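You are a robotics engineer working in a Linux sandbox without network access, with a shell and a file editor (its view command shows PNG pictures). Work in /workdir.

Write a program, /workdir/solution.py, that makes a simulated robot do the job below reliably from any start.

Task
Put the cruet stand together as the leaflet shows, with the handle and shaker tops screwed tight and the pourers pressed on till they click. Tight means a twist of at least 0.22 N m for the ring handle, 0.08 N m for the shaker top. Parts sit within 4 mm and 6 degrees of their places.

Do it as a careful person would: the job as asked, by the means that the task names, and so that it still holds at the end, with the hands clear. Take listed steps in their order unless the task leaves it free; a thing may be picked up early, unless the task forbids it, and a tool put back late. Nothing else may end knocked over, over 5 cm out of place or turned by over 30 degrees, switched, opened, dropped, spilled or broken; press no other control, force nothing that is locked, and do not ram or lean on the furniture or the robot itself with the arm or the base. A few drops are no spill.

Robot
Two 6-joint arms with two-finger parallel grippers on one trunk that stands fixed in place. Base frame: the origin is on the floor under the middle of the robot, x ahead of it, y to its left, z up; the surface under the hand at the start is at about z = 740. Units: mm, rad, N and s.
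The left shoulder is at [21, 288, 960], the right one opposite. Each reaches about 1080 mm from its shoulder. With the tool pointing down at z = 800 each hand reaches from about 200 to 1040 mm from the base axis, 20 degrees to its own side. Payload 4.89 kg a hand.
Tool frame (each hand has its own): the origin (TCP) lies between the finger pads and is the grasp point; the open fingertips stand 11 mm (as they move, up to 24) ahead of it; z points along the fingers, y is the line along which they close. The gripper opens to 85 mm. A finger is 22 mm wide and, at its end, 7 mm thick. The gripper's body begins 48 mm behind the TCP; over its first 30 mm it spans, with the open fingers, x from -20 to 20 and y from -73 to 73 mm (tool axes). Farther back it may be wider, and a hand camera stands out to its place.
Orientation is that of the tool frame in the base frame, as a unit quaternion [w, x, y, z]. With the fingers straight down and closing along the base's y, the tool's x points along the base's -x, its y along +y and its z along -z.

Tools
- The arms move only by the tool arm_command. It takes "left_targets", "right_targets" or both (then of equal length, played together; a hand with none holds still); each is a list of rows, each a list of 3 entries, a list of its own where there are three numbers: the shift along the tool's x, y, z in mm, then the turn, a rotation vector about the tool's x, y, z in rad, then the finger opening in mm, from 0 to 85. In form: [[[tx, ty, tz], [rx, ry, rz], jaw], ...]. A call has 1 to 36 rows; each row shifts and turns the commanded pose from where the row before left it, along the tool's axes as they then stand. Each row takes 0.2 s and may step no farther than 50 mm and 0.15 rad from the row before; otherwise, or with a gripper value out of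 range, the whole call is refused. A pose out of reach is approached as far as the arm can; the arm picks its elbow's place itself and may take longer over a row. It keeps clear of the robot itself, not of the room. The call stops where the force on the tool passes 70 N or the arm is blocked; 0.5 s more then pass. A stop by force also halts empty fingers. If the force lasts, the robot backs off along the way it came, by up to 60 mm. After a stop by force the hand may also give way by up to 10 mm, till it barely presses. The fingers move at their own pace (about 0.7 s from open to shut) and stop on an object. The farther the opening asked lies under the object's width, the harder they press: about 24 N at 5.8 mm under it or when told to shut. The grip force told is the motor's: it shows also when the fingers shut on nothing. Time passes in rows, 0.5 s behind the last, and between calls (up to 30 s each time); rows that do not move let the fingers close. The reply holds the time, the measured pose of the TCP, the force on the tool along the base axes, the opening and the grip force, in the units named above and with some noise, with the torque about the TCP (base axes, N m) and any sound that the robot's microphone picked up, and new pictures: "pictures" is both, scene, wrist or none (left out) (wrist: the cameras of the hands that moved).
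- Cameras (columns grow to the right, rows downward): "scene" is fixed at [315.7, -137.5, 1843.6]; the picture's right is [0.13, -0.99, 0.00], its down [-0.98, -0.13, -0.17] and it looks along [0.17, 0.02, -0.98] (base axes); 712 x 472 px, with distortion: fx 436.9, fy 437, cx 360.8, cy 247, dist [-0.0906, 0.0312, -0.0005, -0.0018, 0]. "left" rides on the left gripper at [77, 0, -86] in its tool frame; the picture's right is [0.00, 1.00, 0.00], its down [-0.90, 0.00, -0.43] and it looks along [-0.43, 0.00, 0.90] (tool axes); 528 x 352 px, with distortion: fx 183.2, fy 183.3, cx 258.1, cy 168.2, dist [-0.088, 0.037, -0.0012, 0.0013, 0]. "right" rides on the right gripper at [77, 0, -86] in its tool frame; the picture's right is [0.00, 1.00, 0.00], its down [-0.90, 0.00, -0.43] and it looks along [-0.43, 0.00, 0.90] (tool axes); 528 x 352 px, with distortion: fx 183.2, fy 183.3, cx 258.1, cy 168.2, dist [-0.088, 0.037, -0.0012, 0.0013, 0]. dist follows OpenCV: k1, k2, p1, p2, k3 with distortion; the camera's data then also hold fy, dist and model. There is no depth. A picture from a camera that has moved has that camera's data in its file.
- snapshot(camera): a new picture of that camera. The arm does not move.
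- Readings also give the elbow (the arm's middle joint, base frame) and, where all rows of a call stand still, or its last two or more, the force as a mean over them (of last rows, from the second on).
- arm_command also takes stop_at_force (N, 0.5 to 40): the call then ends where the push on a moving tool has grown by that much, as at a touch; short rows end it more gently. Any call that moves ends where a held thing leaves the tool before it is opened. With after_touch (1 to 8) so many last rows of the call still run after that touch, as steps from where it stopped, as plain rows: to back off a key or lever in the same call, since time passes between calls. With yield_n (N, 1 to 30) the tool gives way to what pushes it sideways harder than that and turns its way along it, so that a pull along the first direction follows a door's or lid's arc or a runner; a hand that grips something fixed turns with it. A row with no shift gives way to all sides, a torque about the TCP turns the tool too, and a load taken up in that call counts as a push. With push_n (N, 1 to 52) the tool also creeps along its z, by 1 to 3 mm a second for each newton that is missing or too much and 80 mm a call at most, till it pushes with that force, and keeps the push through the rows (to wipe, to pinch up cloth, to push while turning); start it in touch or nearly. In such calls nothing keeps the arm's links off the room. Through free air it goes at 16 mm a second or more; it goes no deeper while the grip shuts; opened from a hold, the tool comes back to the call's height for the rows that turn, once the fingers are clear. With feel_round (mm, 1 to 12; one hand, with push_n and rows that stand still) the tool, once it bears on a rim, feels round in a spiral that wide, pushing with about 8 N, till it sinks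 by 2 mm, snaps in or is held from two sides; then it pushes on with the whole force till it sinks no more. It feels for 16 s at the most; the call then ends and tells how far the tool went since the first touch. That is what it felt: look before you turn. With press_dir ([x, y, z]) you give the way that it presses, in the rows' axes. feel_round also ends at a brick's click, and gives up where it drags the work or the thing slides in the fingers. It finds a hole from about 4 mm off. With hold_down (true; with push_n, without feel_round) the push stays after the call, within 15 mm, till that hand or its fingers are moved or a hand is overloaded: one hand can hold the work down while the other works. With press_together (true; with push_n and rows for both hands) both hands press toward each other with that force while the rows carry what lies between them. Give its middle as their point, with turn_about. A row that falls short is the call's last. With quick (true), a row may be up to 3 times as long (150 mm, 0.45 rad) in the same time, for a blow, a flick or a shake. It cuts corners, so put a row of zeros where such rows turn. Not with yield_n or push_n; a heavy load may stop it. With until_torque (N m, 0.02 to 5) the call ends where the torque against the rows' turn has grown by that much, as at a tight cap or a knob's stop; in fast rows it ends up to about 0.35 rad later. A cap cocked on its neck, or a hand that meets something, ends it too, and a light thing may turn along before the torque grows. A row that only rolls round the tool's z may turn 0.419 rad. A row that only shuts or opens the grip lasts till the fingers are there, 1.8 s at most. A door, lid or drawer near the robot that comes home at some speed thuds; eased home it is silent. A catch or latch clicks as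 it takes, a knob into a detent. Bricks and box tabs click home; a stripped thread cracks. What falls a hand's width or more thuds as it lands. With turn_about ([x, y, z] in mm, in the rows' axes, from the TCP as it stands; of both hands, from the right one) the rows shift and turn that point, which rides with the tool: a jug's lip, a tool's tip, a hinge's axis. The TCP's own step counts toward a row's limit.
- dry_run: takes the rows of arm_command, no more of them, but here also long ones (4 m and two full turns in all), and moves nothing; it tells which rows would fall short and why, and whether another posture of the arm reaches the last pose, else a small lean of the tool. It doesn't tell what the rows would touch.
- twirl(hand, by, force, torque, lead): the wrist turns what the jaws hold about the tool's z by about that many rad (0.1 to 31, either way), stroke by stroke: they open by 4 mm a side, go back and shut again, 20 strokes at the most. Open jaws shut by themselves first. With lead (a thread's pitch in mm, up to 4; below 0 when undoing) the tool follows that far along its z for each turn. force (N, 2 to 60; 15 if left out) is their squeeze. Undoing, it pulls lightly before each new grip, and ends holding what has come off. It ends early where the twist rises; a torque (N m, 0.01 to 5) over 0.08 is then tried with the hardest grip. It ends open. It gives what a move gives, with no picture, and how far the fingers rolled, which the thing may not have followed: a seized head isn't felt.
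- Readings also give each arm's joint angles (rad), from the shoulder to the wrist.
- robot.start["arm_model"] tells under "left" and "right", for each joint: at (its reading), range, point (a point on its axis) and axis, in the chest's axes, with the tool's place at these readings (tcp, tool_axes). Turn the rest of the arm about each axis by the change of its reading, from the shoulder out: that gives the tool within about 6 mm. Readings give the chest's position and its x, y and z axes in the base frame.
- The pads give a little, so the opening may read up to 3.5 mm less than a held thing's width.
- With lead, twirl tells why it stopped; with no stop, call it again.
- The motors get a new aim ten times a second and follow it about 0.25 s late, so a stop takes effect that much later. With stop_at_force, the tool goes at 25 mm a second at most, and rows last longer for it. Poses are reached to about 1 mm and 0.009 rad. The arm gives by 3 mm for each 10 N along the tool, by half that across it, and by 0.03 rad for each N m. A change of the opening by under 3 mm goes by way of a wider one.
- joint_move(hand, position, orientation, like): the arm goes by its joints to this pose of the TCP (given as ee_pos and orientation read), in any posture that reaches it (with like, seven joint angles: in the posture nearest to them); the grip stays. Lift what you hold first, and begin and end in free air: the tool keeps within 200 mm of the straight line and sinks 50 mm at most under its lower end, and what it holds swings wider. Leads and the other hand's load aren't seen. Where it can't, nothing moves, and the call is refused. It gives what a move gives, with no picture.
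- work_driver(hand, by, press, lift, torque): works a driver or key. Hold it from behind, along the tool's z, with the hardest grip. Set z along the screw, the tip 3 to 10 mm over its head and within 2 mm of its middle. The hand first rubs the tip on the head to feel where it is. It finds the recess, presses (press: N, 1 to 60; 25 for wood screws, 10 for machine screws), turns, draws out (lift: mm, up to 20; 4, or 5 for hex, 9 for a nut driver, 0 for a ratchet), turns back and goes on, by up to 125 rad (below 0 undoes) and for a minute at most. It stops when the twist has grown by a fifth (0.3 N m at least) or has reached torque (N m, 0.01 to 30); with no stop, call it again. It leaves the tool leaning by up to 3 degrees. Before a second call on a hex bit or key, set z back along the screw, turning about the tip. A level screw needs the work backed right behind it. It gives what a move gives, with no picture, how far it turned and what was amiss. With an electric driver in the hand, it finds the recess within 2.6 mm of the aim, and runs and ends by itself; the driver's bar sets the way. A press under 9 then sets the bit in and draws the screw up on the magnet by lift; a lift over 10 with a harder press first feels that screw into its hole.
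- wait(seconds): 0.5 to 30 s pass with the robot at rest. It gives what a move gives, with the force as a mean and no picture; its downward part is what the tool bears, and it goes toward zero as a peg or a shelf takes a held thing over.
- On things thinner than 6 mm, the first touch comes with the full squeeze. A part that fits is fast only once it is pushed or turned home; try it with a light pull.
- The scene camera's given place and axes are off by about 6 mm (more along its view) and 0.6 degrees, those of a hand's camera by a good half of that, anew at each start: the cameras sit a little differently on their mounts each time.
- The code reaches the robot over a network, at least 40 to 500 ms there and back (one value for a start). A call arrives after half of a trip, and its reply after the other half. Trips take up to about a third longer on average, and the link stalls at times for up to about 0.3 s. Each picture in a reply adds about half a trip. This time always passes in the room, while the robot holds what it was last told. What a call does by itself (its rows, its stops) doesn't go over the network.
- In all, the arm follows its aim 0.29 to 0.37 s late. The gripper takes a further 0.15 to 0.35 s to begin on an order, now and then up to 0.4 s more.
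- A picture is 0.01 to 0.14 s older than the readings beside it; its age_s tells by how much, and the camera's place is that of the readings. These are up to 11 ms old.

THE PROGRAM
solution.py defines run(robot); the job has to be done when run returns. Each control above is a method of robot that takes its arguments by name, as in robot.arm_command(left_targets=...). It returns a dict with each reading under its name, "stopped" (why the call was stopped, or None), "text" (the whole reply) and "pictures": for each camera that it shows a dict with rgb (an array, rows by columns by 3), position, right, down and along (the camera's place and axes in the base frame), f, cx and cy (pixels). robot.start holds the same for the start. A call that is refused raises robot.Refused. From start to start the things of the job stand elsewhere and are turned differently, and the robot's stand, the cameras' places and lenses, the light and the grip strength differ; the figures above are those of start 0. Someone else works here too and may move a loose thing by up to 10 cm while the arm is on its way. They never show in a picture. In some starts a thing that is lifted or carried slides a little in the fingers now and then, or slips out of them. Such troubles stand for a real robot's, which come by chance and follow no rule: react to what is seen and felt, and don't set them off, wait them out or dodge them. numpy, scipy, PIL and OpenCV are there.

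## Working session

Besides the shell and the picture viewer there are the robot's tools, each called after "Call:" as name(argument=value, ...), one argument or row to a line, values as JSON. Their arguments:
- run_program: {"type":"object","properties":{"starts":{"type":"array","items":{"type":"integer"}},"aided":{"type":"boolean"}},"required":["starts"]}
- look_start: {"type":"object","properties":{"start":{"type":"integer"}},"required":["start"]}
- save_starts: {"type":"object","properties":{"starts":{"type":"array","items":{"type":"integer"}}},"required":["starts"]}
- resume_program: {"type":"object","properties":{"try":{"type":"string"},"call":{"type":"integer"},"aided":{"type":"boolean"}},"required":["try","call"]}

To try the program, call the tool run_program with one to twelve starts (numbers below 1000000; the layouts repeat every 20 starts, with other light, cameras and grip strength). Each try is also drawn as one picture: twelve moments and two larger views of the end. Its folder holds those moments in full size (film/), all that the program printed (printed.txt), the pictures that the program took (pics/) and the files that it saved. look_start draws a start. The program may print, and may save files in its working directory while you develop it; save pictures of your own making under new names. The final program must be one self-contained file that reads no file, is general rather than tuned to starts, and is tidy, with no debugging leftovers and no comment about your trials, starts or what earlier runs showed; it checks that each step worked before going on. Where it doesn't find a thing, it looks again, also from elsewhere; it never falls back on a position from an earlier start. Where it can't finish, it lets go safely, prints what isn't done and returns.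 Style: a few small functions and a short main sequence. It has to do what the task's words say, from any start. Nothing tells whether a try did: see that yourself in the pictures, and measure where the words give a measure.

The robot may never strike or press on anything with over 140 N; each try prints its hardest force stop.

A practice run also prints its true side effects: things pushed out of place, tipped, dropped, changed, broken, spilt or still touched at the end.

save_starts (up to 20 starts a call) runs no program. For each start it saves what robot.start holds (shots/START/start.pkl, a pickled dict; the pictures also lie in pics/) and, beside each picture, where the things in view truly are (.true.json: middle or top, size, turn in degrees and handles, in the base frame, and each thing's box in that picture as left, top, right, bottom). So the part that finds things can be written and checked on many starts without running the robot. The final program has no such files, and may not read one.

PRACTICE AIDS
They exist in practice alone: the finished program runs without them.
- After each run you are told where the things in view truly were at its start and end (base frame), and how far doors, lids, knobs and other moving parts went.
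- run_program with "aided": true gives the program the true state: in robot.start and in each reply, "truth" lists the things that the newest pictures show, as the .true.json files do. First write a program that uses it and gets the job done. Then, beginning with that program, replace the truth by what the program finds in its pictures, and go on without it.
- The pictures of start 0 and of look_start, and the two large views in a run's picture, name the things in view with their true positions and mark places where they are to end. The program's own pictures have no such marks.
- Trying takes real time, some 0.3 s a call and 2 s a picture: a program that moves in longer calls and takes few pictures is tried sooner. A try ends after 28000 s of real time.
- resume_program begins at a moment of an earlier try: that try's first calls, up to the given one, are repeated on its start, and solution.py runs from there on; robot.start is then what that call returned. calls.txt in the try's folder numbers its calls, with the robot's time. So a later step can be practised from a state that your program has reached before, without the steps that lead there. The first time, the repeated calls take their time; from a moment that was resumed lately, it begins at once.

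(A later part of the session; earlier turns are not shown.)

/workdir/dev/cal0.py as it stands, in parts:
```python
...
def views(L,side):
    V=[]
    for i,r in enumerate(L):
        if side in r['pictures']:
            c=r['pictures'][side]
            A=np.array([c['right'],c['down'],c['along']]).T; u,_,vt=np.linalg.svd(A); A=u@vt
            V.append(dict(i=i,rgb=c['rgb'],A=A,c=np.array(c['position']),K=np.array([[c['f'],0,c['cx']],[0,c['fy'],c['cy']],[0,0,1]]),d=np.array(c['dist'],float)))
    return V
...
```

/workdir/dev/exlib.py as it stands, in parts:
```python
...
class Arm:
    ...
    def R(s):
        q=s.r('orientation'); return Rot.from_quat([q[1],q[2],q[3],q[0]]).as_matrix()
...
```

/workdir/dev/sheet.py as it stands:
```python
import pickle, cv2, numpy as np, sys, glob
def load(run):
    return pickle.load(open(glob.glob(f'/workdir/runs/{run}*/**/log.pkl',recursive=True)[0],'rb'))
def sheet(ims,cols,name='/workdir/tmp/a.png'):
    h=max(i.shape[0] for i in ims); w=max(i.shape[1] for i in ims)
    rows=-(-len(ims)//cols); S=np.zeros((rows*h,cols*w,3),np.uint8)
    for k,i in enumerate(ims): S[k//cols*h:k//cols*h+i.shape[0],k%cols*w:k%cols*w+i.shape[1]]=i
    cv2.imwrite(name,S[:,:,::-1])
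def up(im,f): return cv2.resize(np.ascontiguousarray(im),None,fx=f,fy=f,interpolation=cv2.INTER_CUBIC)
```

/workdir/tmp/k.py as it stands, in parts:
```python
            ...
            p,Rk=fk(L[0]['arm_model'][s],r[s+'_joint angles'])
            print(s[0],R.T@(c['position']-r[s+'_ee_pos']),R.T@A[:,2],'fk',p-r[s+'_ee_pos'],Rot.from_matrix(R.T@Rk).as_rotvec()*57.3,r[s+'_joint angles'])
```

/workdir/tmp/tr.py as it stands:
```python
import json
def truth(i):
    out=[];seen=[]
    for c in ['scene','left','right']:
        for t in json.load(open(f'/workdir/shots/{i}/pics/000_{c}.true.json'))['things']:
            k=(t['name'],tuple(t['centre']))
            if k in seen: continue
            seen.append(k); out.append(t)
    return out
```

View /workdir/tmp/a.png

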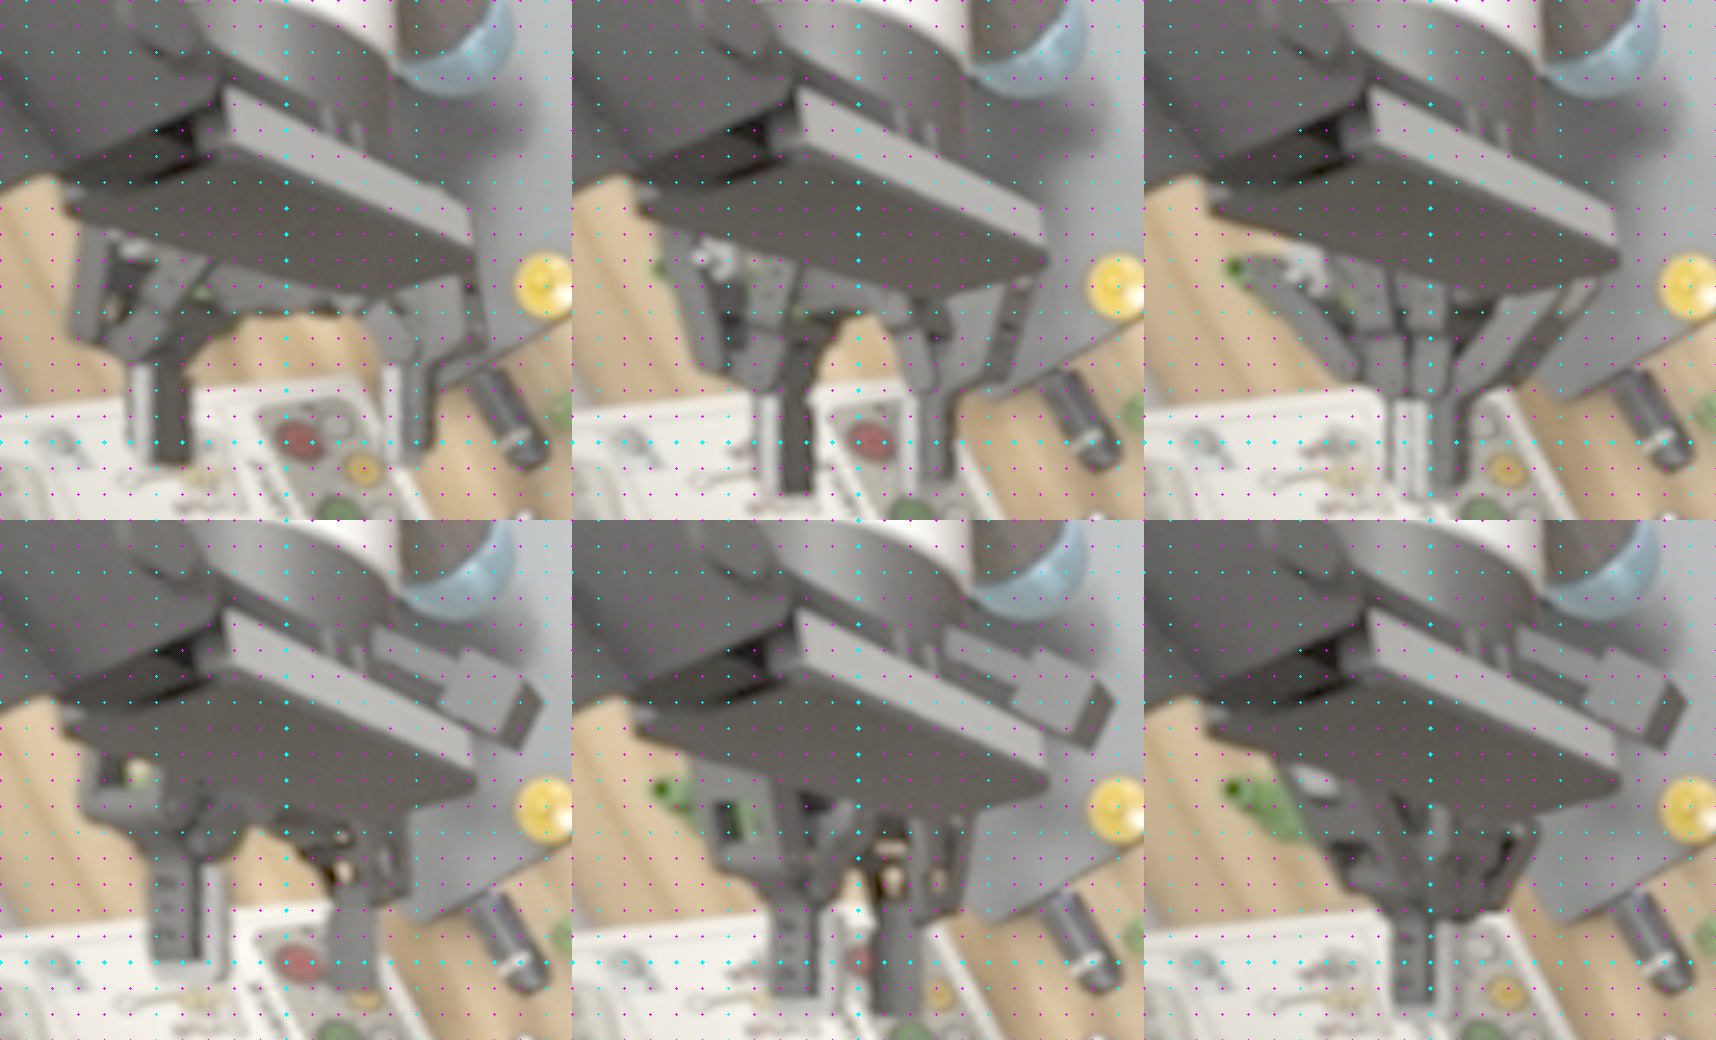

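```bash
cd /workdir; mkdir -p src; cat > src/10_head.py <<'E'
"""Puts the cruet stand together as its leaflet shows.

The hand cameras are calibrated on the leaflet, the parts are found by fitting their outlines to several
pictures, and each part is then picked, checked in the hand, lowered by feel, fastened and checked in its place.
Lengths are in mm, angles in rad, forces in N; a pose is a 4 x 4 matrix.
"""
from dataclasses import dataclass
from functools import lru_cache
from itertools import combinations, product

import cv2
import numpy as np
from scipy.optimize import least_squares
from scipy.spatial.transform import Rotation

TABLE = 740.0
MAT = 9.0
X, Y, Z = np.eye(3)
DEG = np.pi / 180


class Trouble(Exception):
    """A step did not go as planned."""


# ---------------------------------------------------------------------------------------------- poses

def turn(vector):
    return Rotation.from_rotvec(vector).as_matrix()


def turn_vector(axes):
    return Rotation.from_matrix(axes).as_rotvec()


def pose(place=(0, 0, 0), axes=np.eye(3)):
    T = np.eye(4)
    T[:3, :3], T[:3, 3] = axes, place
    return T


def spin(angle):
    return pose(axes=turn(Z * angle))


def shifted(T, by):
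    return pose(T[:3, 3] + by, T[:3, :3])


def apply(T, points):
    return points @ T[:3, :3].T + T[:3, 3]


def inverse(T):
    return pose(-T[:3, 3] @ T[:3, :3], T[:3, :3].T)


def length(v):
    return np.sqrt(np.einsum("...i,...i", v, v))


def unit(v):
    return v / np.maximum(length(v), 1e-9)[..., None]


def wrap(angle):
    return (angle + np.pi) % (2 * np.pi) - np.pi


def swing(a, b):
    """The turn vector of the least turn that takes direction a to direction b."""
    across = np.cross(a, b)
    return unit(across) * np.arctan2(length(across), a @ b)


def lean_of(T):
    return length(swing(Z, T[:3, 2]))


E
cat > src/20_shapes.py <<'E'
# --------------------------------------------------------------------------------------------- shapes

class Lathe:
    """A solid of revolution, given by its section as (radius, height) corners, counter-clockwise."""
    CELL = 0.25

    def __init__(self, section, place=(0, 0, 0), axes=np.eye(3)):
        self.T = pose(place, axes)
        a = np.array(section, float)
        side = np.roll(a, -1, 0) - a
        normal = unit(side[:, ::-1] * [1, -1])
        real = a[:, 0] + a[:, 0] + side[:, 0] > 0
        self.low, self.high = np.array([0, a[:, 1].min() - 8]), a.max(0) + 8
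        cells = np.stack(np.meshgrid(*map(np.arange, self.low, self.high + 1, [self.CELL] * 2), indexing="ij"), -1)
        to = cells[:, :, None] - a[real]
        along = np.clip((to * side[real]).sum(-1) / length(side[real]) ** 2, 0, 1)
        inside = cv2.fillPoly(np.zeros(cells.shape[:2], np.uint8),
                              [np.int32((a - self.low)[:, ::-1] / self.CELL)], 1)
        self.field = length(to - along[..., None] * side[real]).min(-1) * (1 - 2.0 * inside)
        self.flanks = np.array([[*(a[i] + side[i] * (k + 0.5) / n), *normal[i]] for i in np.flatnonzero(real)
                                for n in [int(length(side[i]) / 3) + 1] for k in range(n) if abs(normal[i, 0]) > 0.05])
        corners = []
        for (r, z), before, after in zip(a, np.roll(normal, 1, 0), normal):
            t = np.linspace(0, 2 * np.pi, max(14, int(r * 1.8)), endpoint=False) + z
            out = np.c_[np.cos(t), np.sin(t), 0 * t]
            if r > 0:
                corners.append([out * r + Z * z, np.cross(Z, out)] + [out * n[0] + Z * n[1] for n in (before, after)])
        self.corners = [np.concatenate(c) for c in zip(*corners)]

    def distance(self, points):
        flat = np.stack([np.hypot(points[..., 0], points[..., 1]), points[..., 2]], -1)
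        near = np.clip(flat, self.low, self.high)
        cell = np.rint((near - self.low) / self.CELL).astype(int)
        beyond = length(flat - near)
        return np.hypot(self.field[cell[..., 0], cell[..., 1]] - 8 * (beyond > 0), beyond + 8) * (beyond > 0) \
            + self.field[cell[..., 0], cell[..., 1]] * (beyond == 0)

    def grazing(self, eye):
        """Points where the eye's rays graze the flanks, and the normals there."""
        r, z, nr, nz = self.flanks.T
        cosine = (r - nz * (eye[2] - z) / nr) / max(np.hypot(*eye[:2]), 1e-6)
        r, z, nr, nz, cosine = (np.tile(v[abs(cosine) < 0.98], 2) for v in (r, z, nr, nz, cosine))
        t = np.arctan2(eye[1], eye[0]) + np.arccos(cosine) * np.repeat([1, -1], len(r) // 2)
        return np.c_[r * np.cos(t), r * np.sin(t), z], np.c_[nr * np.cos(t), nr * np.sin(t), nz]


class Slab:
    """A plate with rounded corners, about the middle of its underside."""

    def __init__(self, size, rounding=0.5, place=(0, 0, 0), axes=np.eye(3)):
        self.T = pose(place, axes)
        self.core, self.rounding, self.height = np.array(size[:2]) / 2 - rounding, rounding, size[2]
        rim, out = [], []
        for quarter in range(4):
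            t = (quarter + np.linspace(0, 1, int(rounding / 2) + 2)) * np.pi / 2
            a, b = (self.core * np.sign([np.cos(u), np.sin(u)]) for u in t.mean() + [0, np.pi / 2])
            n = int(length(b - a) / 4) + 2
            normals = np.c_[np.cos(t), np.sin(t)][list(range(1, len(t) - 1)) + [-1] * n]
            rim += list(np.vstack([np.tile(a, (len(t) - 2, 1)), np.linspace(a, b, n)]) + rounding * normals)
            out += list(normals)
        rim, out = np.pad(rim, ((0, 0), (0, 1))), np.pad(out, ((0, 0), (0, 1)))
        up = np.tile(Z, (len(rim), 1))
        self.corners = [np.vstack(pair) for pair in
                        ((rim, rim + Z * self.height), [np.cross(Z, out)] * 2, (-up, out), (out, up))]

    def distance(self, points):
        q = abs(points[..., :2]) - self.core
        side = length(np.maximum(q, 0)) + np.minimum(np.maximum(q[..., 0], q[..., 1]), 0) - self.rounding
        face = abs(points[..., 2] - self.height / 2) - self.height / 2
        return np.hypot(np.maximum(side, 0), np.maximum(face, 0)) + np.minimum(np.maximum(side, face), 0)

    def grazing(self, eye):
        return np.zeros((0, 3)), np.zeros((0, 3))


class Shape:
    """A union of solids."""

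    def __init__(self, *solids):
        self.solids = solids
        self.points = np.vstack([apply(s.T, s.corners[0]) for s in solids])
        self.middle = (self.points.min(0) + self.points.max(0)) / 2
        self.reach = length(self.points - self.middle).max()
        self.height = self.points[:, 2].max()

    def distance(self, points):
        return np.min([s.distance(apply(inverse(s.T), points)) for s in self.solids], 0)

    def edges(self, eye):
        """Points on the edges that face the eye, and the outward direction across each edge as it is seen."""
        points, normals = [], []
        for solid in self.solids:
            local = apply(inverse(solid.T), eye)
            p, tangent, before, after = solid.corners
            facing = np.array([((local - p) * n).sum(1) > 0 for n in (before, after)])
            sharp = (before * after).sum(1) < 0.7
            convex = (np.cross(before, after) * tangent).sum(1) < 0
            keep = np.where(facing[0] == facing[1], facing[0] & sharp, convex)
            across = unit(np.cross(tangent, local - p))
            across *= np.where((across * (before + after)).sum(1) < 0, -1, 1)[:, None]
            graze, normal = solid.grazing(local)
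            points.append(apply(solid.T, np.vstack([p[keep], graze])))
            normals.append(np.vstack([across[keep], normal]) @ solid.T[:3, :3].T)
        return np.vstack(points), np.vstack(normals)


def tube(inner, outer, low, high, x=0.0, y=0.0):
    return Lathe([(inner, low), (outer, low), (outer, high), (inner, high)], (x, y, 0))


def torus(radius, thickness, place, axes=np.eye(3)):
    t = np.arange(10) * np.pi / 5
    return Lathe(np.c_[radius + thickness * np.cos(t), thickness * np.sin(t)], place, axes)


def cup(inner, outer, height):
    return Lathe([(0, 0), (outer, 0), (outer, height), (inner, height), (inner, 4), (0, 4)])


def post(x, y, thick, thin, height):
    return Lathe([(0, DECK), (thick, DECK), (thick, SHELF), (thin, SHELF), (thin, height), (0, height)], (x, y, 0))


# The stand, in the frame of its base: x along it, y toward the back, z up from the table.
DECK, SHELF = 18.0, 46.5
BAR_Y, BACK_Y, POT_Y, SHAKER_Y = -3.3, 24.3, -29.8, -26.0
POST_X, CRUET_X, SHAKER_X = 94.0, 52.0, 66.0

BASE = Shape(Slab((206, 126, DECK), 18), post(0, BACK_Y, 6.5, 3, 153),
             *[post(s * POST_X, BAR_Y, 5, 2.5, 57.5) for s in (-1, 1)],
             *[torus(29, 1.3, (s * CRUET_X, BACK_Y, DECK + 1.2)) for s in (-1, 1)])
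GALLERY = Shape(Slab((176, 4, 8), place=(0, BAR_Y, 0)), Slab((4, 19, 8), place=(0, BAR_Y + 11, 0)),
                tube(4.2, 8.5, 0, 10, 0, BACK_Y), tube(22.2, 25, 0, 8, 0, POT_Y),
                *[tube(*size, s * x, y) for s in (-1, 1) for size, x, y in (
                    ((3.7, 7, 0, 10), POST_X, BAR_Y), ((24.2, 27, 0, 8), CRUET_X, BACK_Y),
                    ((18.2, 21, 0, 8), SHAKER_X, SHAKER_Y))])
COASTER = Shape(tube(0, 26.5, 0, 9))
STEM = Shape(tube(4, 9, 0, 85))
HANDLE = Shape(Lathe([(0, 0), (12, 0), (12, 11), (10, 15), (6, 18), (0, 19)]),
               torus(18.7, 3.3, (0, 0, 34), turn(X * np.pi / 2)))
POT = Shape(cup(17.5, 21, 54))
LINER = Shape(cup(13.5, 16.5, 64))
LID = Shape(Lathe([(0, 0), (21, 0), (21, 12), (14, 15), (5, 17), (7, 25), (4, 28), (0, 28)]))
SHAKER = Shape(Lathe([(0, 0), (17, 0), (17, 62), (14.2, 62), (14.2, 70), (11, 70), (11, 4), (0, 4)]))
TOP = Shape(Lathe([(0, 0), (17.5, 0), (17.5, 11), (13, 13.3), (7, 14.6), (0, 15)]))
CRUET = Shape(Lathe([(0, 0), (23, 0), (23, 60), (22.3, 65), (20.5, 70), (18, 75), (14.8, 80), (12, 85), (12, 90),
                     (9, 90), (9, 102), (6.5, 102), (6.5, 80), (0, 80)]))
POURER = Shape(Lathe([(0, 0), (13.5, 0), (13.5, 14), (4, 17), (2.5, 40), (0, 40)]))


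@dataclass(eq=False)
class Thing:
    """Something in the room, with its pose once that is known."""
    name: str
    shape: Shape
    colour: str = None
    T: np.ndarray = None

    @property
    def middle(self):
        return apply(self.T, self.shape.middle)

    def distance(self, points):
        return self.shape.distance(apply(inverse(self.T), points))


def clearance(things, points, limit=60.0):
    """How far each point is from the table and from the things, up to a limit."""
    free = np.minimum(points[..., 2] - TABLE, limit)
    for thing in things:
        near = length(points - thing.middle) < thing.shape.reach + limit
        if near.any():
            free[near] = np.minimum(free[near], thing.distance(points[near]))
    return free


# ---------------------------------------------------------------------------------- the hand and the arm

DOWN = np.diag([-1.0, 1.0, -1.0])


def tip_reach(opening):
    """How far the fingertips stand ahead of the tool's origin."""
    return np.interp(opening, [0, 18, 30, 44, 60, 85], [24.2, 24, 23.5, 22, 19, 11])


def beads(a, b, radius, widths=(0,)):
    """Rows of balls (x, y, z, radius) from a to b, side by side along x."""
    n = int(length(np.subtract(b, a)) / radius / 1.2) + 2
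    return [[*(p + X * x), radius] for p in np.linspace(a, b, n) for x in widths]


@lru_cache(None)
def hand_balls(opening):
    """The gripper as balls in the tool frame, and the same for its camera."""
    y, tip = opening / 2, tip_reach(opening)
    knee = (0, np.interp(opening, [0, 85], [55, 63]), np.interp(opening, [0, 85], [-64, -87]))
    finger = np.array(
        beads((0, y + 3.5, tip - 3), (0, y + 3.5, tip - 36), 3.6, (-8, -2.7, 2.7, 8))
        + beads((0, y + 8, tip - 14), (0, y + 10, tip - 38), 4.5, (-3.5, 3.5))
        + beads((0, y + 7.5, tip - 45), (0, 13, -77), 6.5, (-13, 0, 13))
        + beads((0, y + 12, tip - 45), (0, y + 24, tip - 51), 7, (-7, 7))
        + beads((0, y + 24, tip - 51), knee, 7, (-7, 7)) + beads(knee, (0, 31, -83), 8, (-6, 6)))
    palm = beads((0, -22, -79), (0, 22, -79), 16, (-15, 0, 15)) + beads((0, 0, -103), (0, 0, -250), 40)
    camera = beads((83, 0, -99), (83, 0, -99), 23)[:1] + beads((75, 0, -106), (40, 0, -128), 10)
    return np.vstack([finger, finger * [1, -1, 1, 1], palm]), np.array(camera)


E
cat > src/30_views.py <<'E'
# ------------------------------------------------------------------------------------------- pictures

def read(image, pixels):
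    """The image's values at pixels of any shape."""
    flat = np.float32(pixels.reshape(-1, 2))
    rows = np.resize(flat, (len(flat) // 256 + 1, 256, 2))
    values = cv2.remap(image, rows, None, cv2.INTER_LINEAR, borderMode=cv2.BORDER_REPLICATE)
    return values.reshape(-1, *image.shape[2:])[:len(flat)].reshape(pixels.shape[:-1] + image.shape[2:])


class View:
    """A picture from a hand camera, with the pose of the tool at that time."""

    def __init__(self, picture, tool, opening, mount):
        self.rgb, self.tool, self.opening = picture["rgb"], tool, opening
        self.lens = np.array([[picture["f"], 0, picture["cx"]], [0, picture["fy"], picture["cy"]], [0, 0, 1]])
        self.warp = np.array(picture["dist"], float)
        axes = np.array([picture[k] for k in ("right", "down", "along")]).T
        self.told = pose(picture["position"], Rotation.from_matrix(axes).as_matrix())
        self.lab = cv2.GaussianBlur(cv2.cvtColor(np.float32(self.rgb / 255), cv2.COLOR_RGB2Lab), (0, 0), 0.6)
        self.mount(mount)

    def mount(self, correction):
        self.T = self.told @ correction
        self.eye = self.T[:3, 3]
        self.open = self.mask(self.opening)

    def project(self, points):
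        p = (points - self.eye) @ self.T[:3, :3]
        x, y = (np.clip(p[..., i] / np.maximum(p[..., 2], 1e-3), -2.5, 2.5) for i in (0, 1))
        k1, k2, p1, p2 = self.warp[:4]
        r = x * x + y * y
        grow = 1 + r * (k1 + k2 * r)
        flat = np.stack([x * grow + 2 * p1 * x * y + p2 * (r + 2 * x * x),
                         y * grow + 2 * p2 * x * y + p1 * (r + 2 * y * y)], -1)
        return flat * self.lens.diagonal()[:2] + self.lens[:2, 2]

    def rays(self, pixels):
        """Directions in the camera's own axes."""
        flat = cv2.undistortPointsIter(np.float64(pixels).reshape(-1, 1, 2), self.lens, self.warp, None, None,
                                       (cv2.TERM_CRITERIA_COUNT, 12, 0))[:, 0]
        return unit(np.c_[flat, np.ones(len(flat))])

    def mask(self, opening):
        """One where the picture shows the room, zero on the gripper and along the border."""
        mask = np.pad(np.ones(np.subtract(self.rgb.shape[:2], 6), np.uint8), 3)
        balls = hand_balls(round(opening))[0]
        for middle, radius in zip(apply(self.tool, balls[:, :3]), balls[:, 3]):
            ray = unit(middle - self.eye)
            if ray @ self.T[:3, 2] > 0.2:
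                side = unit(np.cross(ray, self.T[:3, 0]))
                t = np.arange(12)[:, None] * np.pi / 6
                rim = middle + (radius * 1.1 + 1) * (side * np.cos(t) + np.cross(ray, side) * np.sin(t))
                cv2.fillConvexPoly(mask, cv2.convexHull(np.int32(np.rint(self.project(rim)))), 0)
        return mask

    def shows(self, points):
        return read(self.open, self.project(points)) > 0

    def pixel_size(self, points):
        return length(points - self.eye) / self.lens[0, 0]


SIGHT = np.r_[1.5:20:1.5, 20:60:2.5, 60:150:4]


def seen_edges(shape, T, view, others=()):
    """The edges of a shape that a view shows, not counting those hidden by itself or by other things."""
    eye = apply(inverse(T), view.eye)
    points, across = shape.edges(eye)
    lines = (points + 0.4 * across)[:, None] + unit(eye - points)[:, None] * SIGHT[SIGHT < 2 * shape.reach, None]
    free = shape.distance(lines).min(1) > -0.15
    points, across = apply(T, points[free]), across[free] @ T[:3, :3].T
    free = view.shows(points)
    points, across = points[free], across[free]
    lines = points[:, None] + unit(view.eye - points)[:, None] * SIGHT[:, None]
    free = clearance(others, lines, 1.0).min(1) > -0.15
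    return points[free], across[free]


def contrast(view, points, across, offsets):
    """How strongly the colour changes across edges, from 0 to 1, at offsets given in pixels."""
    step = across * view.pixel_size(points)[:, None]
    middle = view.project(points)
    pixels = middle[:, None] + (view.project(points + step) - middle)[:, None] * offsets[:, None]
    half = (view.project(points + step * 0.6) - middle)[:, None]
    a, b = read(view.lab, pixels - half), read(view.lab, pixels + half)
    change = length((a - b) * [1, 1.3, 1.3]) / (0.02 * (a[..., 0] + b[..., 0]) + 2)
    return change / (1 + change)


def motion_rows(points, across, middle):
    """How far each edge moves across itself for a small shift and turn about the middle."""
    return np.c_[across, np.cross(points - middle, across)]


def fit(shape, T, views, others=(), slack=(5, 5, 5, 0.1, 0.1, 0.1), reaches=(3, 2, 1.3, 1), axes=np.eye(3)):
    """Moves a pose till the shape's edges lie on those in the views; slack is how freely, along and about axes."""
    free = np.kron(np.eye(2), axes) * slack
    offsets, moved = np.arange(-7, 7.1, 0.5), np.zeros(6)
    for reach in reaches:
        middle, rows, strength = apply(T, shape.middle), [], []
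        for view in views:
            points, across = seen_edges(shape, T, view, others)
            rows.append(motion_rows(points, across, middle) @ free / view.pixel_size(points)[:, None])
            strength.append(contrast(view, points, across, offsets))
        rows, strength = np.vstack(rows), np.vstack(strength)
        left, centre, right = strength[:, :-2], strength[:, 1:-1], strength[:, 2:]
        peak = (centre >= left) & (centre > right)
        where = offsets[1:-1] + peak * 0.25 * (left - right) / np.minimum(left - 2 * centre + right, -1e-6)
        step = np.zeros(6)
        for _ in range(6):
            belief = peak * centre ** 2 * np.exp(-0.5 * ((where - (rows @ step)[:, None]) / reach) ** 2)
            weight = belief.sum(1) / (belief.sum(1) + 0.1)
            aim = (belief * where).sum(1) / (belief.sum(1) + 1e-9)
            pull = rows.T * weight * 0.3 / reach ** 2
            step = np.linalg.solve(pull @ rows + np.eye(6), pull @ aim - moved)
        moved += step
        change = free @ step
        T = pose(middle + change[:3], turn(change[3:])) @ pose(-middle) @ T
    return T


E
cat > dev/tools.py <<'E'
import sys, glob, pickle, json, time, os
sys.path.insert(0,'/workdir/dev'); sys.path.insert(0,'/workdir/tmp')
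from sheet import sheet, up
from tr import truth
for _f in sorted(glob.glob('/workdir/src/*.py')): exec(compile(open(_f).read(),_f,'exec'))
np.set_printoptions(precision=2, suppress=True, linewidth=200)
def loadlog(run):
    L=pickle.load(open(glob.glob(f'/workdir/runs/{run}/log.pkl')[0],'rb'))
    return [x[2] if isinstance(x,tuple) else x for x in L]
def toolpose(r,s):
    q=r[s+'_orientation']; return pose(r[s+'_ee_pos'],Rotation.from_quat([*q[1:],q[0]]).as_matrix())
def logviews(run,mounts=None):
    V=[]
    for i,r in enumerate(loadlog(run)):
        if 'left_orientation' in r: last=r
        for s in ('left','right'):
            if s in r.get('pictures',{}):
                v=View(r['pictures'][s],toolpose(last,s),last[s+'_opening'],np.eye(4) if mounts is None else mounts[s]); v.side=s; v.i=i; V.append(v)
    return V
X0={'left':[-1.299,3.571,1.893,-0.13,0.075,0.073],'right':[0.039,3.841,-4.305,0.095,0.002,-0.165]}
M0={s:pose(x[:3],turn(np.array(x[3:])*DEG)) for s,x in X0.items()}
def overlay(v,shape,T,others=(),size=300,pad=1.25,more=(),gamma=.75):
    c=apply(T,shape.middle); uv=v.project(c); r=max(12,shape.reach*pad/v.pixel_size(c)*1.1); f=size/2/r
    A=np.array([[f,0,size/2-f*uv[0]],[0,f,size/2-f*uv[1]]])
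    im=cv2.warpAffine(np.ascontiguousarray(v.rgb),A,(size,size),flags=cv2.INTER_CUBIC); im=(255*(im/255.)**gamma).astype(np.uint8)
    for k,(sh,t) in enumerate([(shape,T),*more]):
        P,_=seen_edges(sh,t,v,others)
        for p in v.project(P)*f+A[:,2]: cv2.circle(im,(int(p[0]*16),int(p[1]*16)),14,[(255,0,255),(0,255,255)][k>0],-1,cv2.LINE_AA,4)
    return im
SH={'marble cruet base':BASE,'ring gallery':GALLERY,'wooden stem':STEM,'cork coaster':COASTER,'green oil cruet':CRUET,'red vinegar cruet':CRUET,'white salt shaker':SHAKER,'black pepper shaker':SHAKER,'yellow mustard pot':POT,'blue pot liner':LINER,'yellow pot lid':LID,'ring handle':HANDLE,'green pourer':POURER,'red pourer':POURER,'shaker top':TOP}
def truepose(t):
    sh=SH[t['name']]; R=turn(Z*t['yaw']*DEG)
    return pose(np.array(t['centre'])-R@sh.middle,R)
E
cat > tmp/t1.py <<'E'
exec(open('/workdir/dev/tools.py').read())
V=logviews('003_start0',M0)[2:]+logviews('002_start0',M0)[2:]
ims=[]
for t in truth(0):
    if t['tilt']: continue
    sh=SH[t['name']]; T=truepose(t); c=apply(T,sh.middle)
    vs=sorted([v for v in V if v.shows(c[None])[0] and unit(c-v.eye)@v.T[:3,2]>.75],key=lambda v:length(v.eye-c))[:5]
    t0=time.time(); F=fit(sh,T,vs)
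    print(t['name'],apply(F,sh.middle)-t['centre'],'foot',F[2,3].round(1),turn_vector(F[:3,:3]@T[:3,:3].T)/DEG,[int(length(v.eye-c)) for v in vs],round(time.time()-t0,2))
    if sh not in (BASE,GALLERY) and 'green' not in t['name']: ims+=[overlay(v,sh,F,size=310) for v in vs[:2]]
sheet(ims,6)
v=V[0]; im=v.rgb.copy(); im[cv2.morphologyEx(v.open,cv2.MORPH_GRADIENT,np.ones((2,2)))>0]=[255,0,255]; sheet([up(im,1.5)],1,'tmp/b.png')
E
python3 tmp/t1.py
```

```text
marble cruet base [ 0.37 -0.64  1.23] foot 740.7 [-0.05 -0.04 -0.13] [152, 212, 221, 224, 225] 1.57
ring gallery [ 0.89 -0.98  0.21] foot 749.2 [ 0.13  0.44 -0.29] [147, 148, 157, 167, 167] 3.04
wooden stem [ 1.05 -1.23  0.16] foot 748.7 [ 0.05 -0.13 -0.  ] [165, 168, 201, 349, 379] 0.16
cork coaster [-0.14  0.02  0.5 ] foot 740.0 [-0.51  1.04  0.  ] [168, 242, 248, 252, 269] 0.1
green oil cruet [0.61 1.33 0.22] foot 740.2 [-0.18 -0.37  0.  ] [198, 200, 231, 300, 368] 0.15
cork coaster [ 0.25 -0.18  0.22] foot 739.7 [-0.08 -0.16 -0.  ] [128, 148, 317, 320, 355] 0.1
red vinegar cruet [ 0.17  1.78 -0.07] foot 748.9 [-0.1 -0.2  0. ] [182, 196, 204, 224, 230] 0.17
white salt shaker [ 0.91  0.81 -0.19] foot 739.8 [-0.2  -0.68  0.  ] [167, 169, 203, 330, 411] 0.16
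yellow mustard pot [-0.24  0.6  -0.44] foot 739.6 [0.14 0.11 0.  ] [157, 158, 208, 270, 625] 0.13
blue pot liner [ 0.55  1.45 -0.27] foot 739.7 [0.   0.06 0.  ] [166, 166, 188, 252, 259] 0.13
yellow pot lid [-0.31  0.59 -0.66] foot 748.3 [ 0.01 -0.42  0.  ] [126, 143, 146, 164, 245] 0.1
ring handle [ 0.23  0.38 -0.63] foot 739.4 [-0.65 -1.3  -2.41] [153, 159, 194, 203, 205] 0.12
green pourer [0.03 0.32 0.  ] foot 740.0 [ 0.41 -0.07 -0.  ] [149, 166, 181, 213, 218] 0.1
red pourer [-0.01  0.8  -0.04] foot 740.0 [-0.16 -0.05  0.  ] [145, 147, 149, 220, 364] 0.09
shaker top [-0.03  0.77  0.92] foot 749.6 [-0.61  0.73 -0.  ] [141, 156, 160, 249, 255] 0.08
```

View /workdir/tmp/a.png

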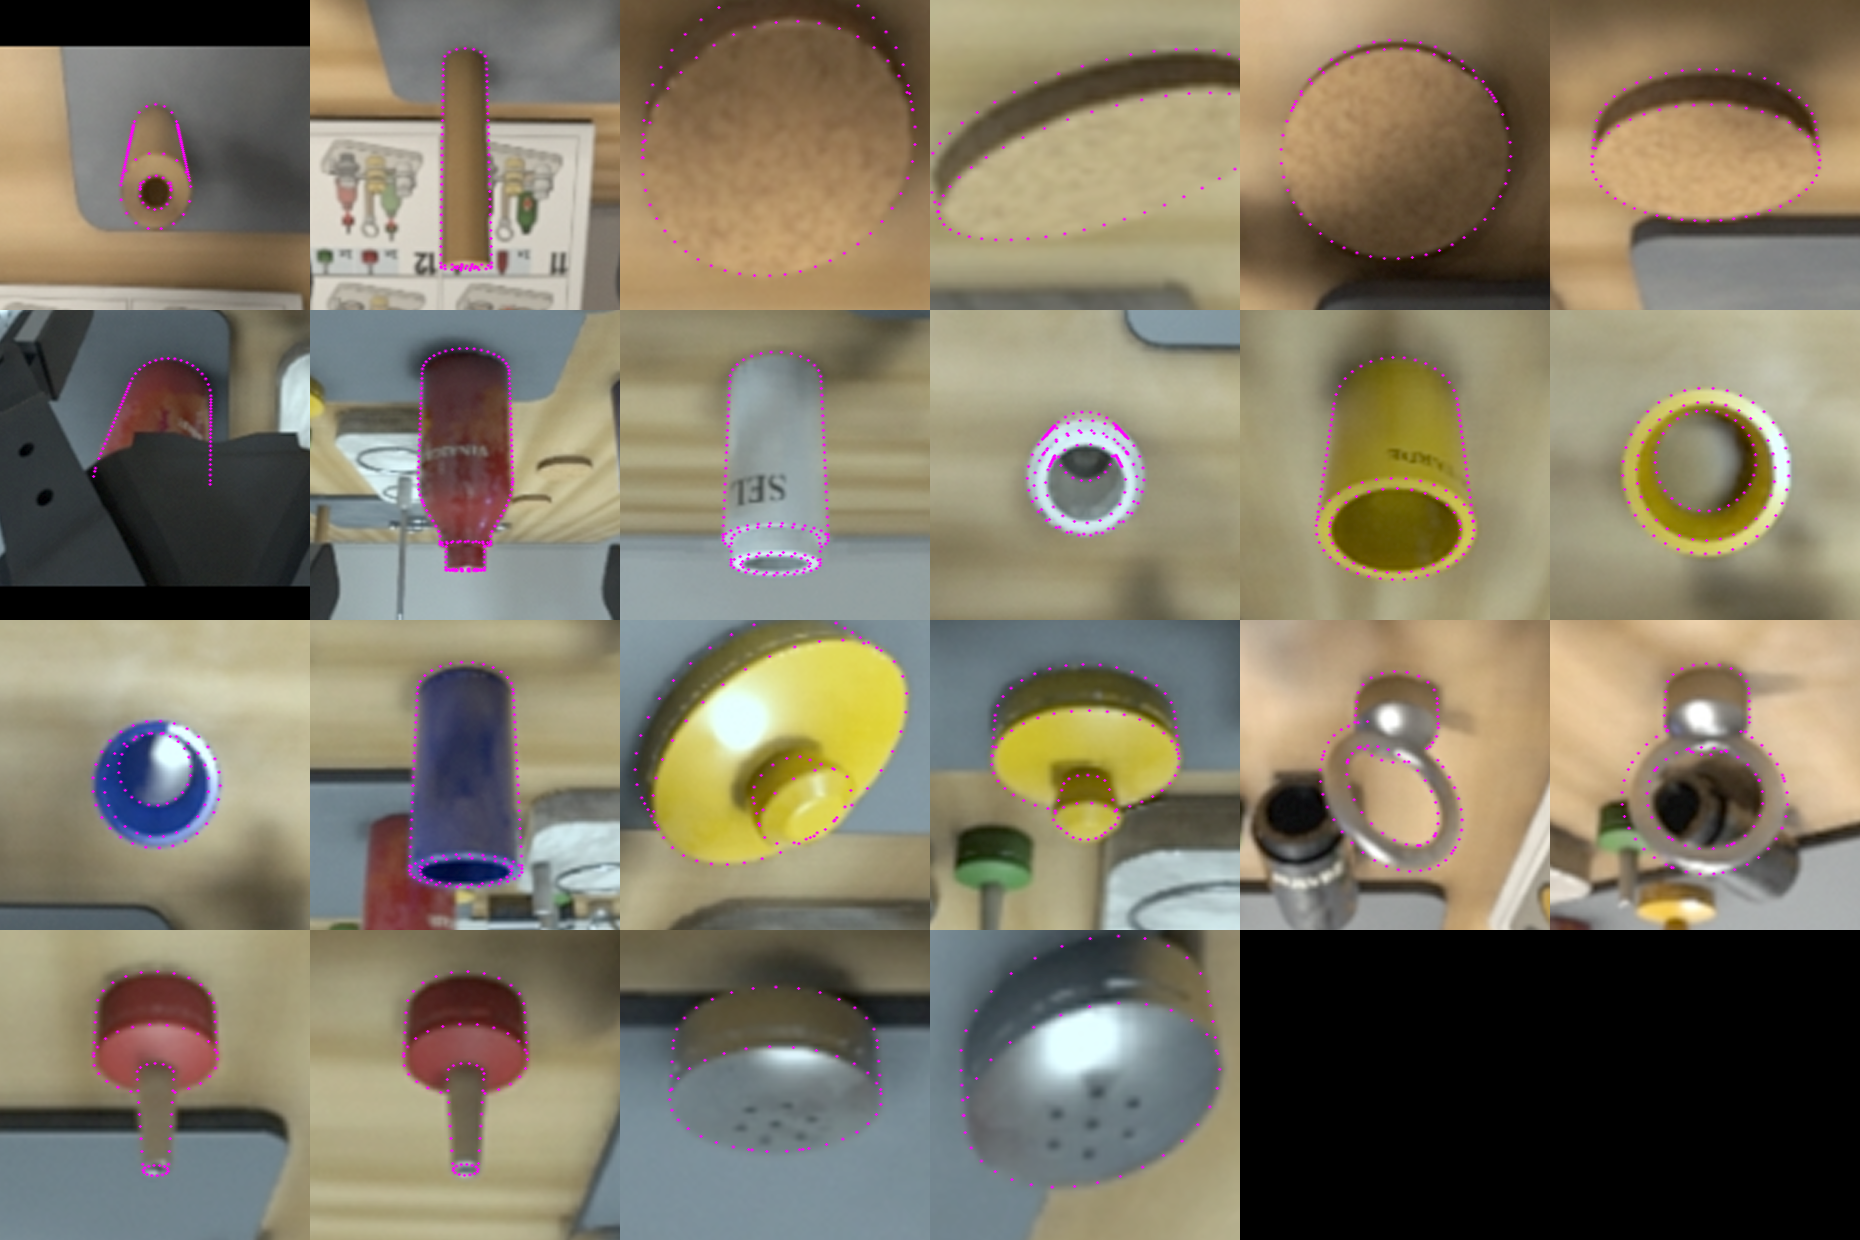

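View /workdir/tmp/b.png

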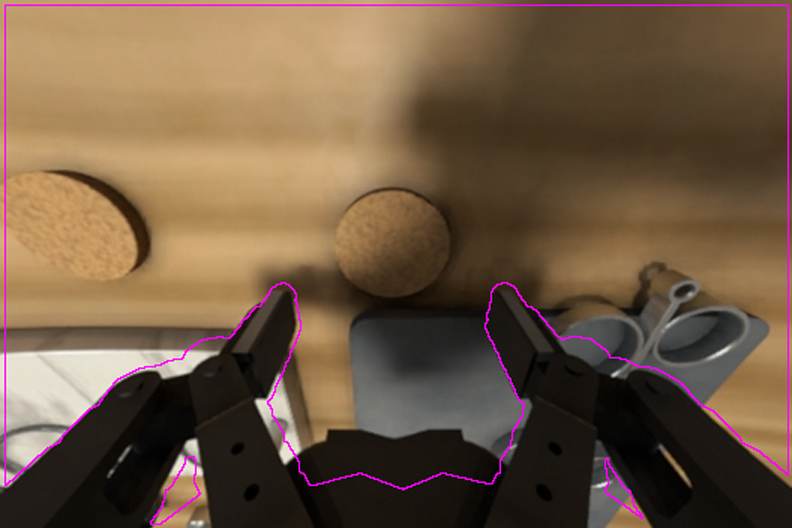

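```bash
cd /workdir; python3 - <<'E'
import re
s=open('src/20_shapes.py').read()
s=s.replace("""    palm = beads((0, -22, -79), (0, 22, -79), 16, (-15, 0, 15)) + beads((0, 0, -103), (0, 0, -250), 40)
""","""    palm = (beads((0, -14, -56), (0, 14, -56), 8, (-13, 0, 13)) + beads((0, -20, -72), (0, 20, -72), 15, (-9, 9))
            + beads((0, 0, -104), (0, 0, -250), 39))
""")
s=s.replace("STEM = Shape(tube(4, 9, 0, 85))","STEM = Shape(tube(3.7, 9, 0, 85))").replace("(5, 17), (7, 25), (4, 28)","(5, 16.5), (7, 24.5), (4, 28)")
open('src/20_shapes.py','w').write(s)
E
cat > src/40_calib.py <<'E'
# ---------------------------------------------------------------------------- calibrating, and the room

def match_features(views):
    """For every feature that two views share: the views' numbers and the rays in the cameras' axes."""
    sift, found, pairs = cv2.SIFT_create(contrastThreshold=0.015, enable_precise_upscale=True), [], []
    for view in views:
        grey = cv2.cvtColor(view.rgb, cv2.COLOR_RGB2GRAY)
        keys = [k for k in sift.detect(grey, cv2.erode(view.open, np.ones((15, 15)))) if k.size < 7]
        if len(keys) > 5:
            keys, looks = sift.compute(grey, keys)
            found.append((views.index(view), view.rays([k.pt for k in keys]), looks))
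    for (a, rays_a, looks_a), (b, rays_b, looks_b) in combinations(found, 2):
        for best, second in cv2.BFMatcher().knnMatch(looks_a, looks_b, k=2):
            if best.distance < 0.72 * second.distance:
                pairs.append((a, b, rays_a[best.queryIdx], rays_b[best.trainIdx]))
    if len(pairs) < 100:
        raise Trouble("the pictures show too little to calibrate a camera")
    return [np.array(column) for column in zip(*pairs)]


def calibrate(views):
    """The correction of a camera's mount that makes the rays of shared features meet, and where they meet."""
    a, b, ray_a, ray_b = match_features(views)
    told = np.array([view.told for view in views])

    def crossings(x):
        T = told @ pose(x[:3], turn(x[3:] * DEG))
        u, v = (np.einsum("nij,nj->ni", T[k, :3, :3], ray) for k, ray in ((a, ray_a), (b, ray_b)))
        gap, normal = T[b, :3, 3] - T[a, :3, 3], np.cross(u, v)
        miss = (gap * normal).sum(1) / np.hypot(length(np.cross(gap, u)), length(np.cross(gap, v)))
        depth = (np.cross(gap, v) * normal).sum(1) / length(normal) ** 2
        return miss * views[0].lens[0, 0], T[a, :3, 3] + u * depth[:, None], length(normal)

    share = (np.bincount(a * len(views) + b)[a * len(views) + b] / 25 + 1) ** -0.5
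    x = np.zeros(6)
    for scale in (2, 0.7, 0.3):
        x = least_squares(lambda x: np.r_[np.arctan(crossings(x)[0] / scale) * share * scale / 0.2,
                                          x / np.repeat([4, 0.3], 3)], x).x
    miss, points, angle = crossings(x)
    return pose(x[:3], turn(x[3:] * DEG)), points[(abs(miss) < 0.6) & (angle > 0.15)]


def find_leaflet(points):
    """The leaflet is the steep plane on which most features lie; its stand is taken as part of it."""
    points = points[(points[:, 2] > TABLE + 25) & (points[:, 2] < TABLE + 300)]
    trios = points[np.random.default_rng(0).integers(len(points), size=(400, 3))]
    normals = unit(np.cross(trios[:, 1] - trios[:, 0], trios[:, 2] - trios[:, 0]))
    on = abs(points @ normals.T - (trios[:, 0] * normals).sum(1)) < 4
    points = points[on[:, np.argmax(on.sum(0) * (abs(normals[:, 2]) < 0.8) * length(normals))]]
    normal = np.linalg.svd(points - points.mean(0), full_matrices=False)[2][2]
    normal *= -np.sign(normal[0])
    along = unit(np.cross(Z, normal))
    up = np.cross(normal, along)
    low, high = np.percentile(points @ along, [0.5, 99.5])
    foot = points.mean(0) + along * ((low + high) / 2 - points.mean(0) @ along)
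    foot += up * (TABLE - foot[2]) / up[2]
    shape = Shape(Slab((high - low + 60, 320, 120), 1, (0, 145, -118)))
    return Thing("leaflet", shape, T=pose(foot, np.c_[along, up, normal]))


E
cat > tmp/t2.py <<'E'
exec(open('/workdir/dev/tools.py').read())
import pickle
for n in (0,2,3,9,14,18):
    V=logviews(f'004_start{n}'); P=[]; M={}
    for s in ('left','right'):
        t0=time.time(); vs=[v for v in V if v.side==s]; M[s],p=calibrate(vs); P.append(p)
        print(n,s,M[s][:3,3],turn_vector(M[s][:3,:3])/DEG,len(p),round(time.time()-t0,1))
    for v in V: v.mount(M[v.side])
    lf=find_leaflet(np.vstack(P)); print('  leaflet',lf.T[:3,3],lf.T[:3,2],lf.shape.solids[0].core*2)
    E={}
    for t in truth(n):
        if t['tilt'] or t['name'] in ('ring gallery',): continue
        sh=SH[t['name']]; T=truepose(t); c=apply(T,sh.middle)
        for s in M:
            vs=sorted([v for v in V if v.side==s and v.shows(c[None])[0] and length(v.eye-c)<400],key=lambda v:length(v.eye-c))[:4]
            if len(vs)>2: F=fit(sh,T,vs); E.setdefault(s,[]).append([*(apply(F,sh.middle)-t['centre'])[:2],F[2,3]-t['foot_top_z'][0]])
    for s in E: print('  ',s,len(E[s]),np.median(E[s],0),np.std(E[s],0))
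E
python3 tmp/t2.py
```

```text
0 left [-2.06  3.34  1.66] [-0.14  0.19  0.13] 597 2.6
0 right [-0.45  4.21 -4.07] [ 0.11  0.04 -0.08] 485 2.6
  leaflet [833.98  39.01 740.  ] [-0.87  0.03  0.5 ] [434.86 318.  ]
   right 10 [ 0.29  0.77 -0.22] [0.35 0.58 0.84]
   left 2 [ 0.12 -1.07 -2.13] [0.7  0.28 1.02]
2 left [ 0.71  1.17 -5.83] [-0.46 -0.1   0.36] 500 2.2
2 right [4.42 3.6  8.53] [-0.17  0.15  0.16] 443 2.2
  leaflet [787.12  60.82 740.  ] [-0.87  0.03  0.5 ] [441.66 318.  ]
   left 6 [ 0.88 -0.96 -1.89] [0.55 0.46 0.68]
   right 6 [ 0.12  0.35 -0.15] [0.41 0.32 1.01]
3 left [ 0.21 -1.5   6.15] [-0.16 -0.06  0.07] 713 2.3
3 right [-0.75  0.34 -4.54] [-0.3   0.24 -0.01] 230 1.7
  leaflet [795.97 227.28 740.  ] [-0.87  0.01  0.5 ] [447.64 318.  ]
   left 7 [ 0.09 -1.61 -0.3 ] [0.23 0.45 0.51]
   right 8 [ 0.81 -0.47 -0.34] [0.62 1.28 1.06]
9 left [ 2.53 -0.27  3.42] [-0.24 -0.14  0.22] 466 2.0
9 right [-2.36  1.09 -4.74] [-0.17 -0.01  0.04] 505 2.2
  leaflet [789.14   8.39 740.  ] [-0.86 -0.03  0.5 ] [442.19 318.  ]
   left 4 [ 0.44  0.56 -1.4 ] [0.31 0.1  0.83]
   right 10 [-0.86 -0.33 -0.47] [0.23 0.42 1.06]
14 left [-0.77  2.16 -5.24] [-0.03 -0.25 -0.3 ] 653 2.2
14 right [ 0.16 -0.48 -0.11] [-0.3  -0.08 -0.03] 321 1.9
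  leaflet [834.01 189.96 740.  ] [-0.87 -0.04  0.5 ] [442.84 318.  ]
   left 7 [-0.26 -0.91 -1.11] [0.3  0.11 0.87]
   right 7 [1.38 0.19 0.34] [0.33 0.27 1.06]
18 left [-0.08 -0.75 -0.12] [-0.39 -0.15  0.06] 420 1.9
18 right [-2.33 -0.73  1.5 ] [0.18 0.09 0.32] 153 1.9
  leaflet [936.22 143.9  740.  ] [-0.86  0.    0.5 ] [452.27 318.  ]
   left 5 [ 0.96 -1.19  0.39] [0.69 0.31 0.55]
   right 8 [0.29 0.73 0.37] [0.33 0.24 1.03]
```

```bash
cd /workdir; cat > tmp/t3.py <<'E'
exec(open('/workdir/dev/tools.py').read())
import copy
PADS=Shape(*[Slab((22,7.3,37.5),.6,(0,s*46.25,11-37.5)) for s in (-1,1)])
ims=[]
for n in (0,2,3,9,14,18):
    V=logviews(f'004_start{n}')
    for s in ('left','right'):
        vs=[v for v in V if v.side==s]; M,p=calibrate(vs)
        C=[inverse(v.tool)@v.told for v in vs]; Cm=pose(np.mean([c[:3,3] for c in C],0),Rotation.from_matrix([c[:3,:3] for c in C]).mean().as_matrix())
        W=[]
        for v in vs:
            w=copy.copy(v); w.T=Cm@M; w.eye=w.T[:3,3]; w.open=np.ones_like(v.open); w.open[int(w.project(np.array([11.,46,-22]))[1]):]=0; W.append(w)
        F=fit(PADS,np.eye(4),W,slack=(5,5,5,0,0,0),reaches=(3,2,1.3,1,.7,.7))
        F1=fit(PADS,np.eye(4),W[:5],slack=(5,5,5,0,0,0),reaches=(3,2,1.3,1,.7,.7))
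        print(n,s,'told',Cm[:3,3],np.std([c[:3,3] for c in C],0),'true',(Cm@M)[:3,3],'pads',F[:3,3],F1[:3,3],vs[0].opening)
        if n<3: ims.append(overlay(W[3],PADS,F,size=900,pad=.9)[300:650])
sheet(ims,2)
E
python3 tmp/t3.py
```

```text
0 left told [ 76.43  -0.78 -85.72] [0.35 0.33 0.19] true [ 72.71  -2.84 -85.66] pads [0. 0. 0.] [0. 0. 0.] 85.0
0 right told [ 76.78   0.49 -86.16] [0.24 0.12 0.1 ] true [ 74.73   0.04 -91.65] pads [0. 0. 0.] [0. 0. 0.] 85.3
2 left told [ 75.87  -0.03 -85.41] [0.37 0.63 0.37] true [ 77.31   0.68 -91.18] pads [0. 0. 0.] [0. 0. 0.] 85.2
2 right told [ 77.23   0.43 -86.21] [0.29 0.24 0.26] true [ 70.31   4.86 -80.06] pads [0. 0. 0.] [0. 0. 0.] 85.1
3 left told [ 77.25  -0.7  -85.81] [0.32 0.2  0.22] true [ 75.95  -0.49 -79.61] pads [0. 0. 0.] [0. 0. 0.] 84.9
3 right told [ 76.5    0.2  -86.17] [0.15 0.31 0.23] true [ 78.15  -0.54 -90.42] pads [0. 0. 0.] [0. 0. 0.] 84.9
9 left told [ 76.4    1.01 -85.67] [0.4  0.33 0.21] true [ 75.18   3.54 -82.46] pads [0. 0. 0.] [0. 0. 0.] 85.4
9 right told [ 77.37  -0.25 -86.17] [0.17 0.34 0.13] true [ 78.41  -2.62 -90.92] pads [0. 0. 0.] [0. 0. 0.] 85.4
14 left told [ 77.43  -0.53 -85.71] [0.42 0.3  0.19] true [ 77.74  -1.3  -91.37] pads [0. 0. 0.] [0. 0. 0.] 85.3
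14 right told [ 76.38  -0.02 -86.12] [0.16 0.34 0.24] true [ 76.86   0.15 -86.01] pads [0. 0. 0.] [0. 0. 0.] 85.3
18 left told [ 76.26  -0.75 -85.69] [0.42 0.4  0.11] true [ 76.99  -0.83 -85.48] pads [0. 0. 0.] [0. 0. 0.] 85.3
18 right told [ 76.8    0.53 -86.18] [0.28 0.29 0.21] true [ 76.81  -1.8  -84.51] pads [0. 0. 0.] [0. 0. 0.] 85.2
```

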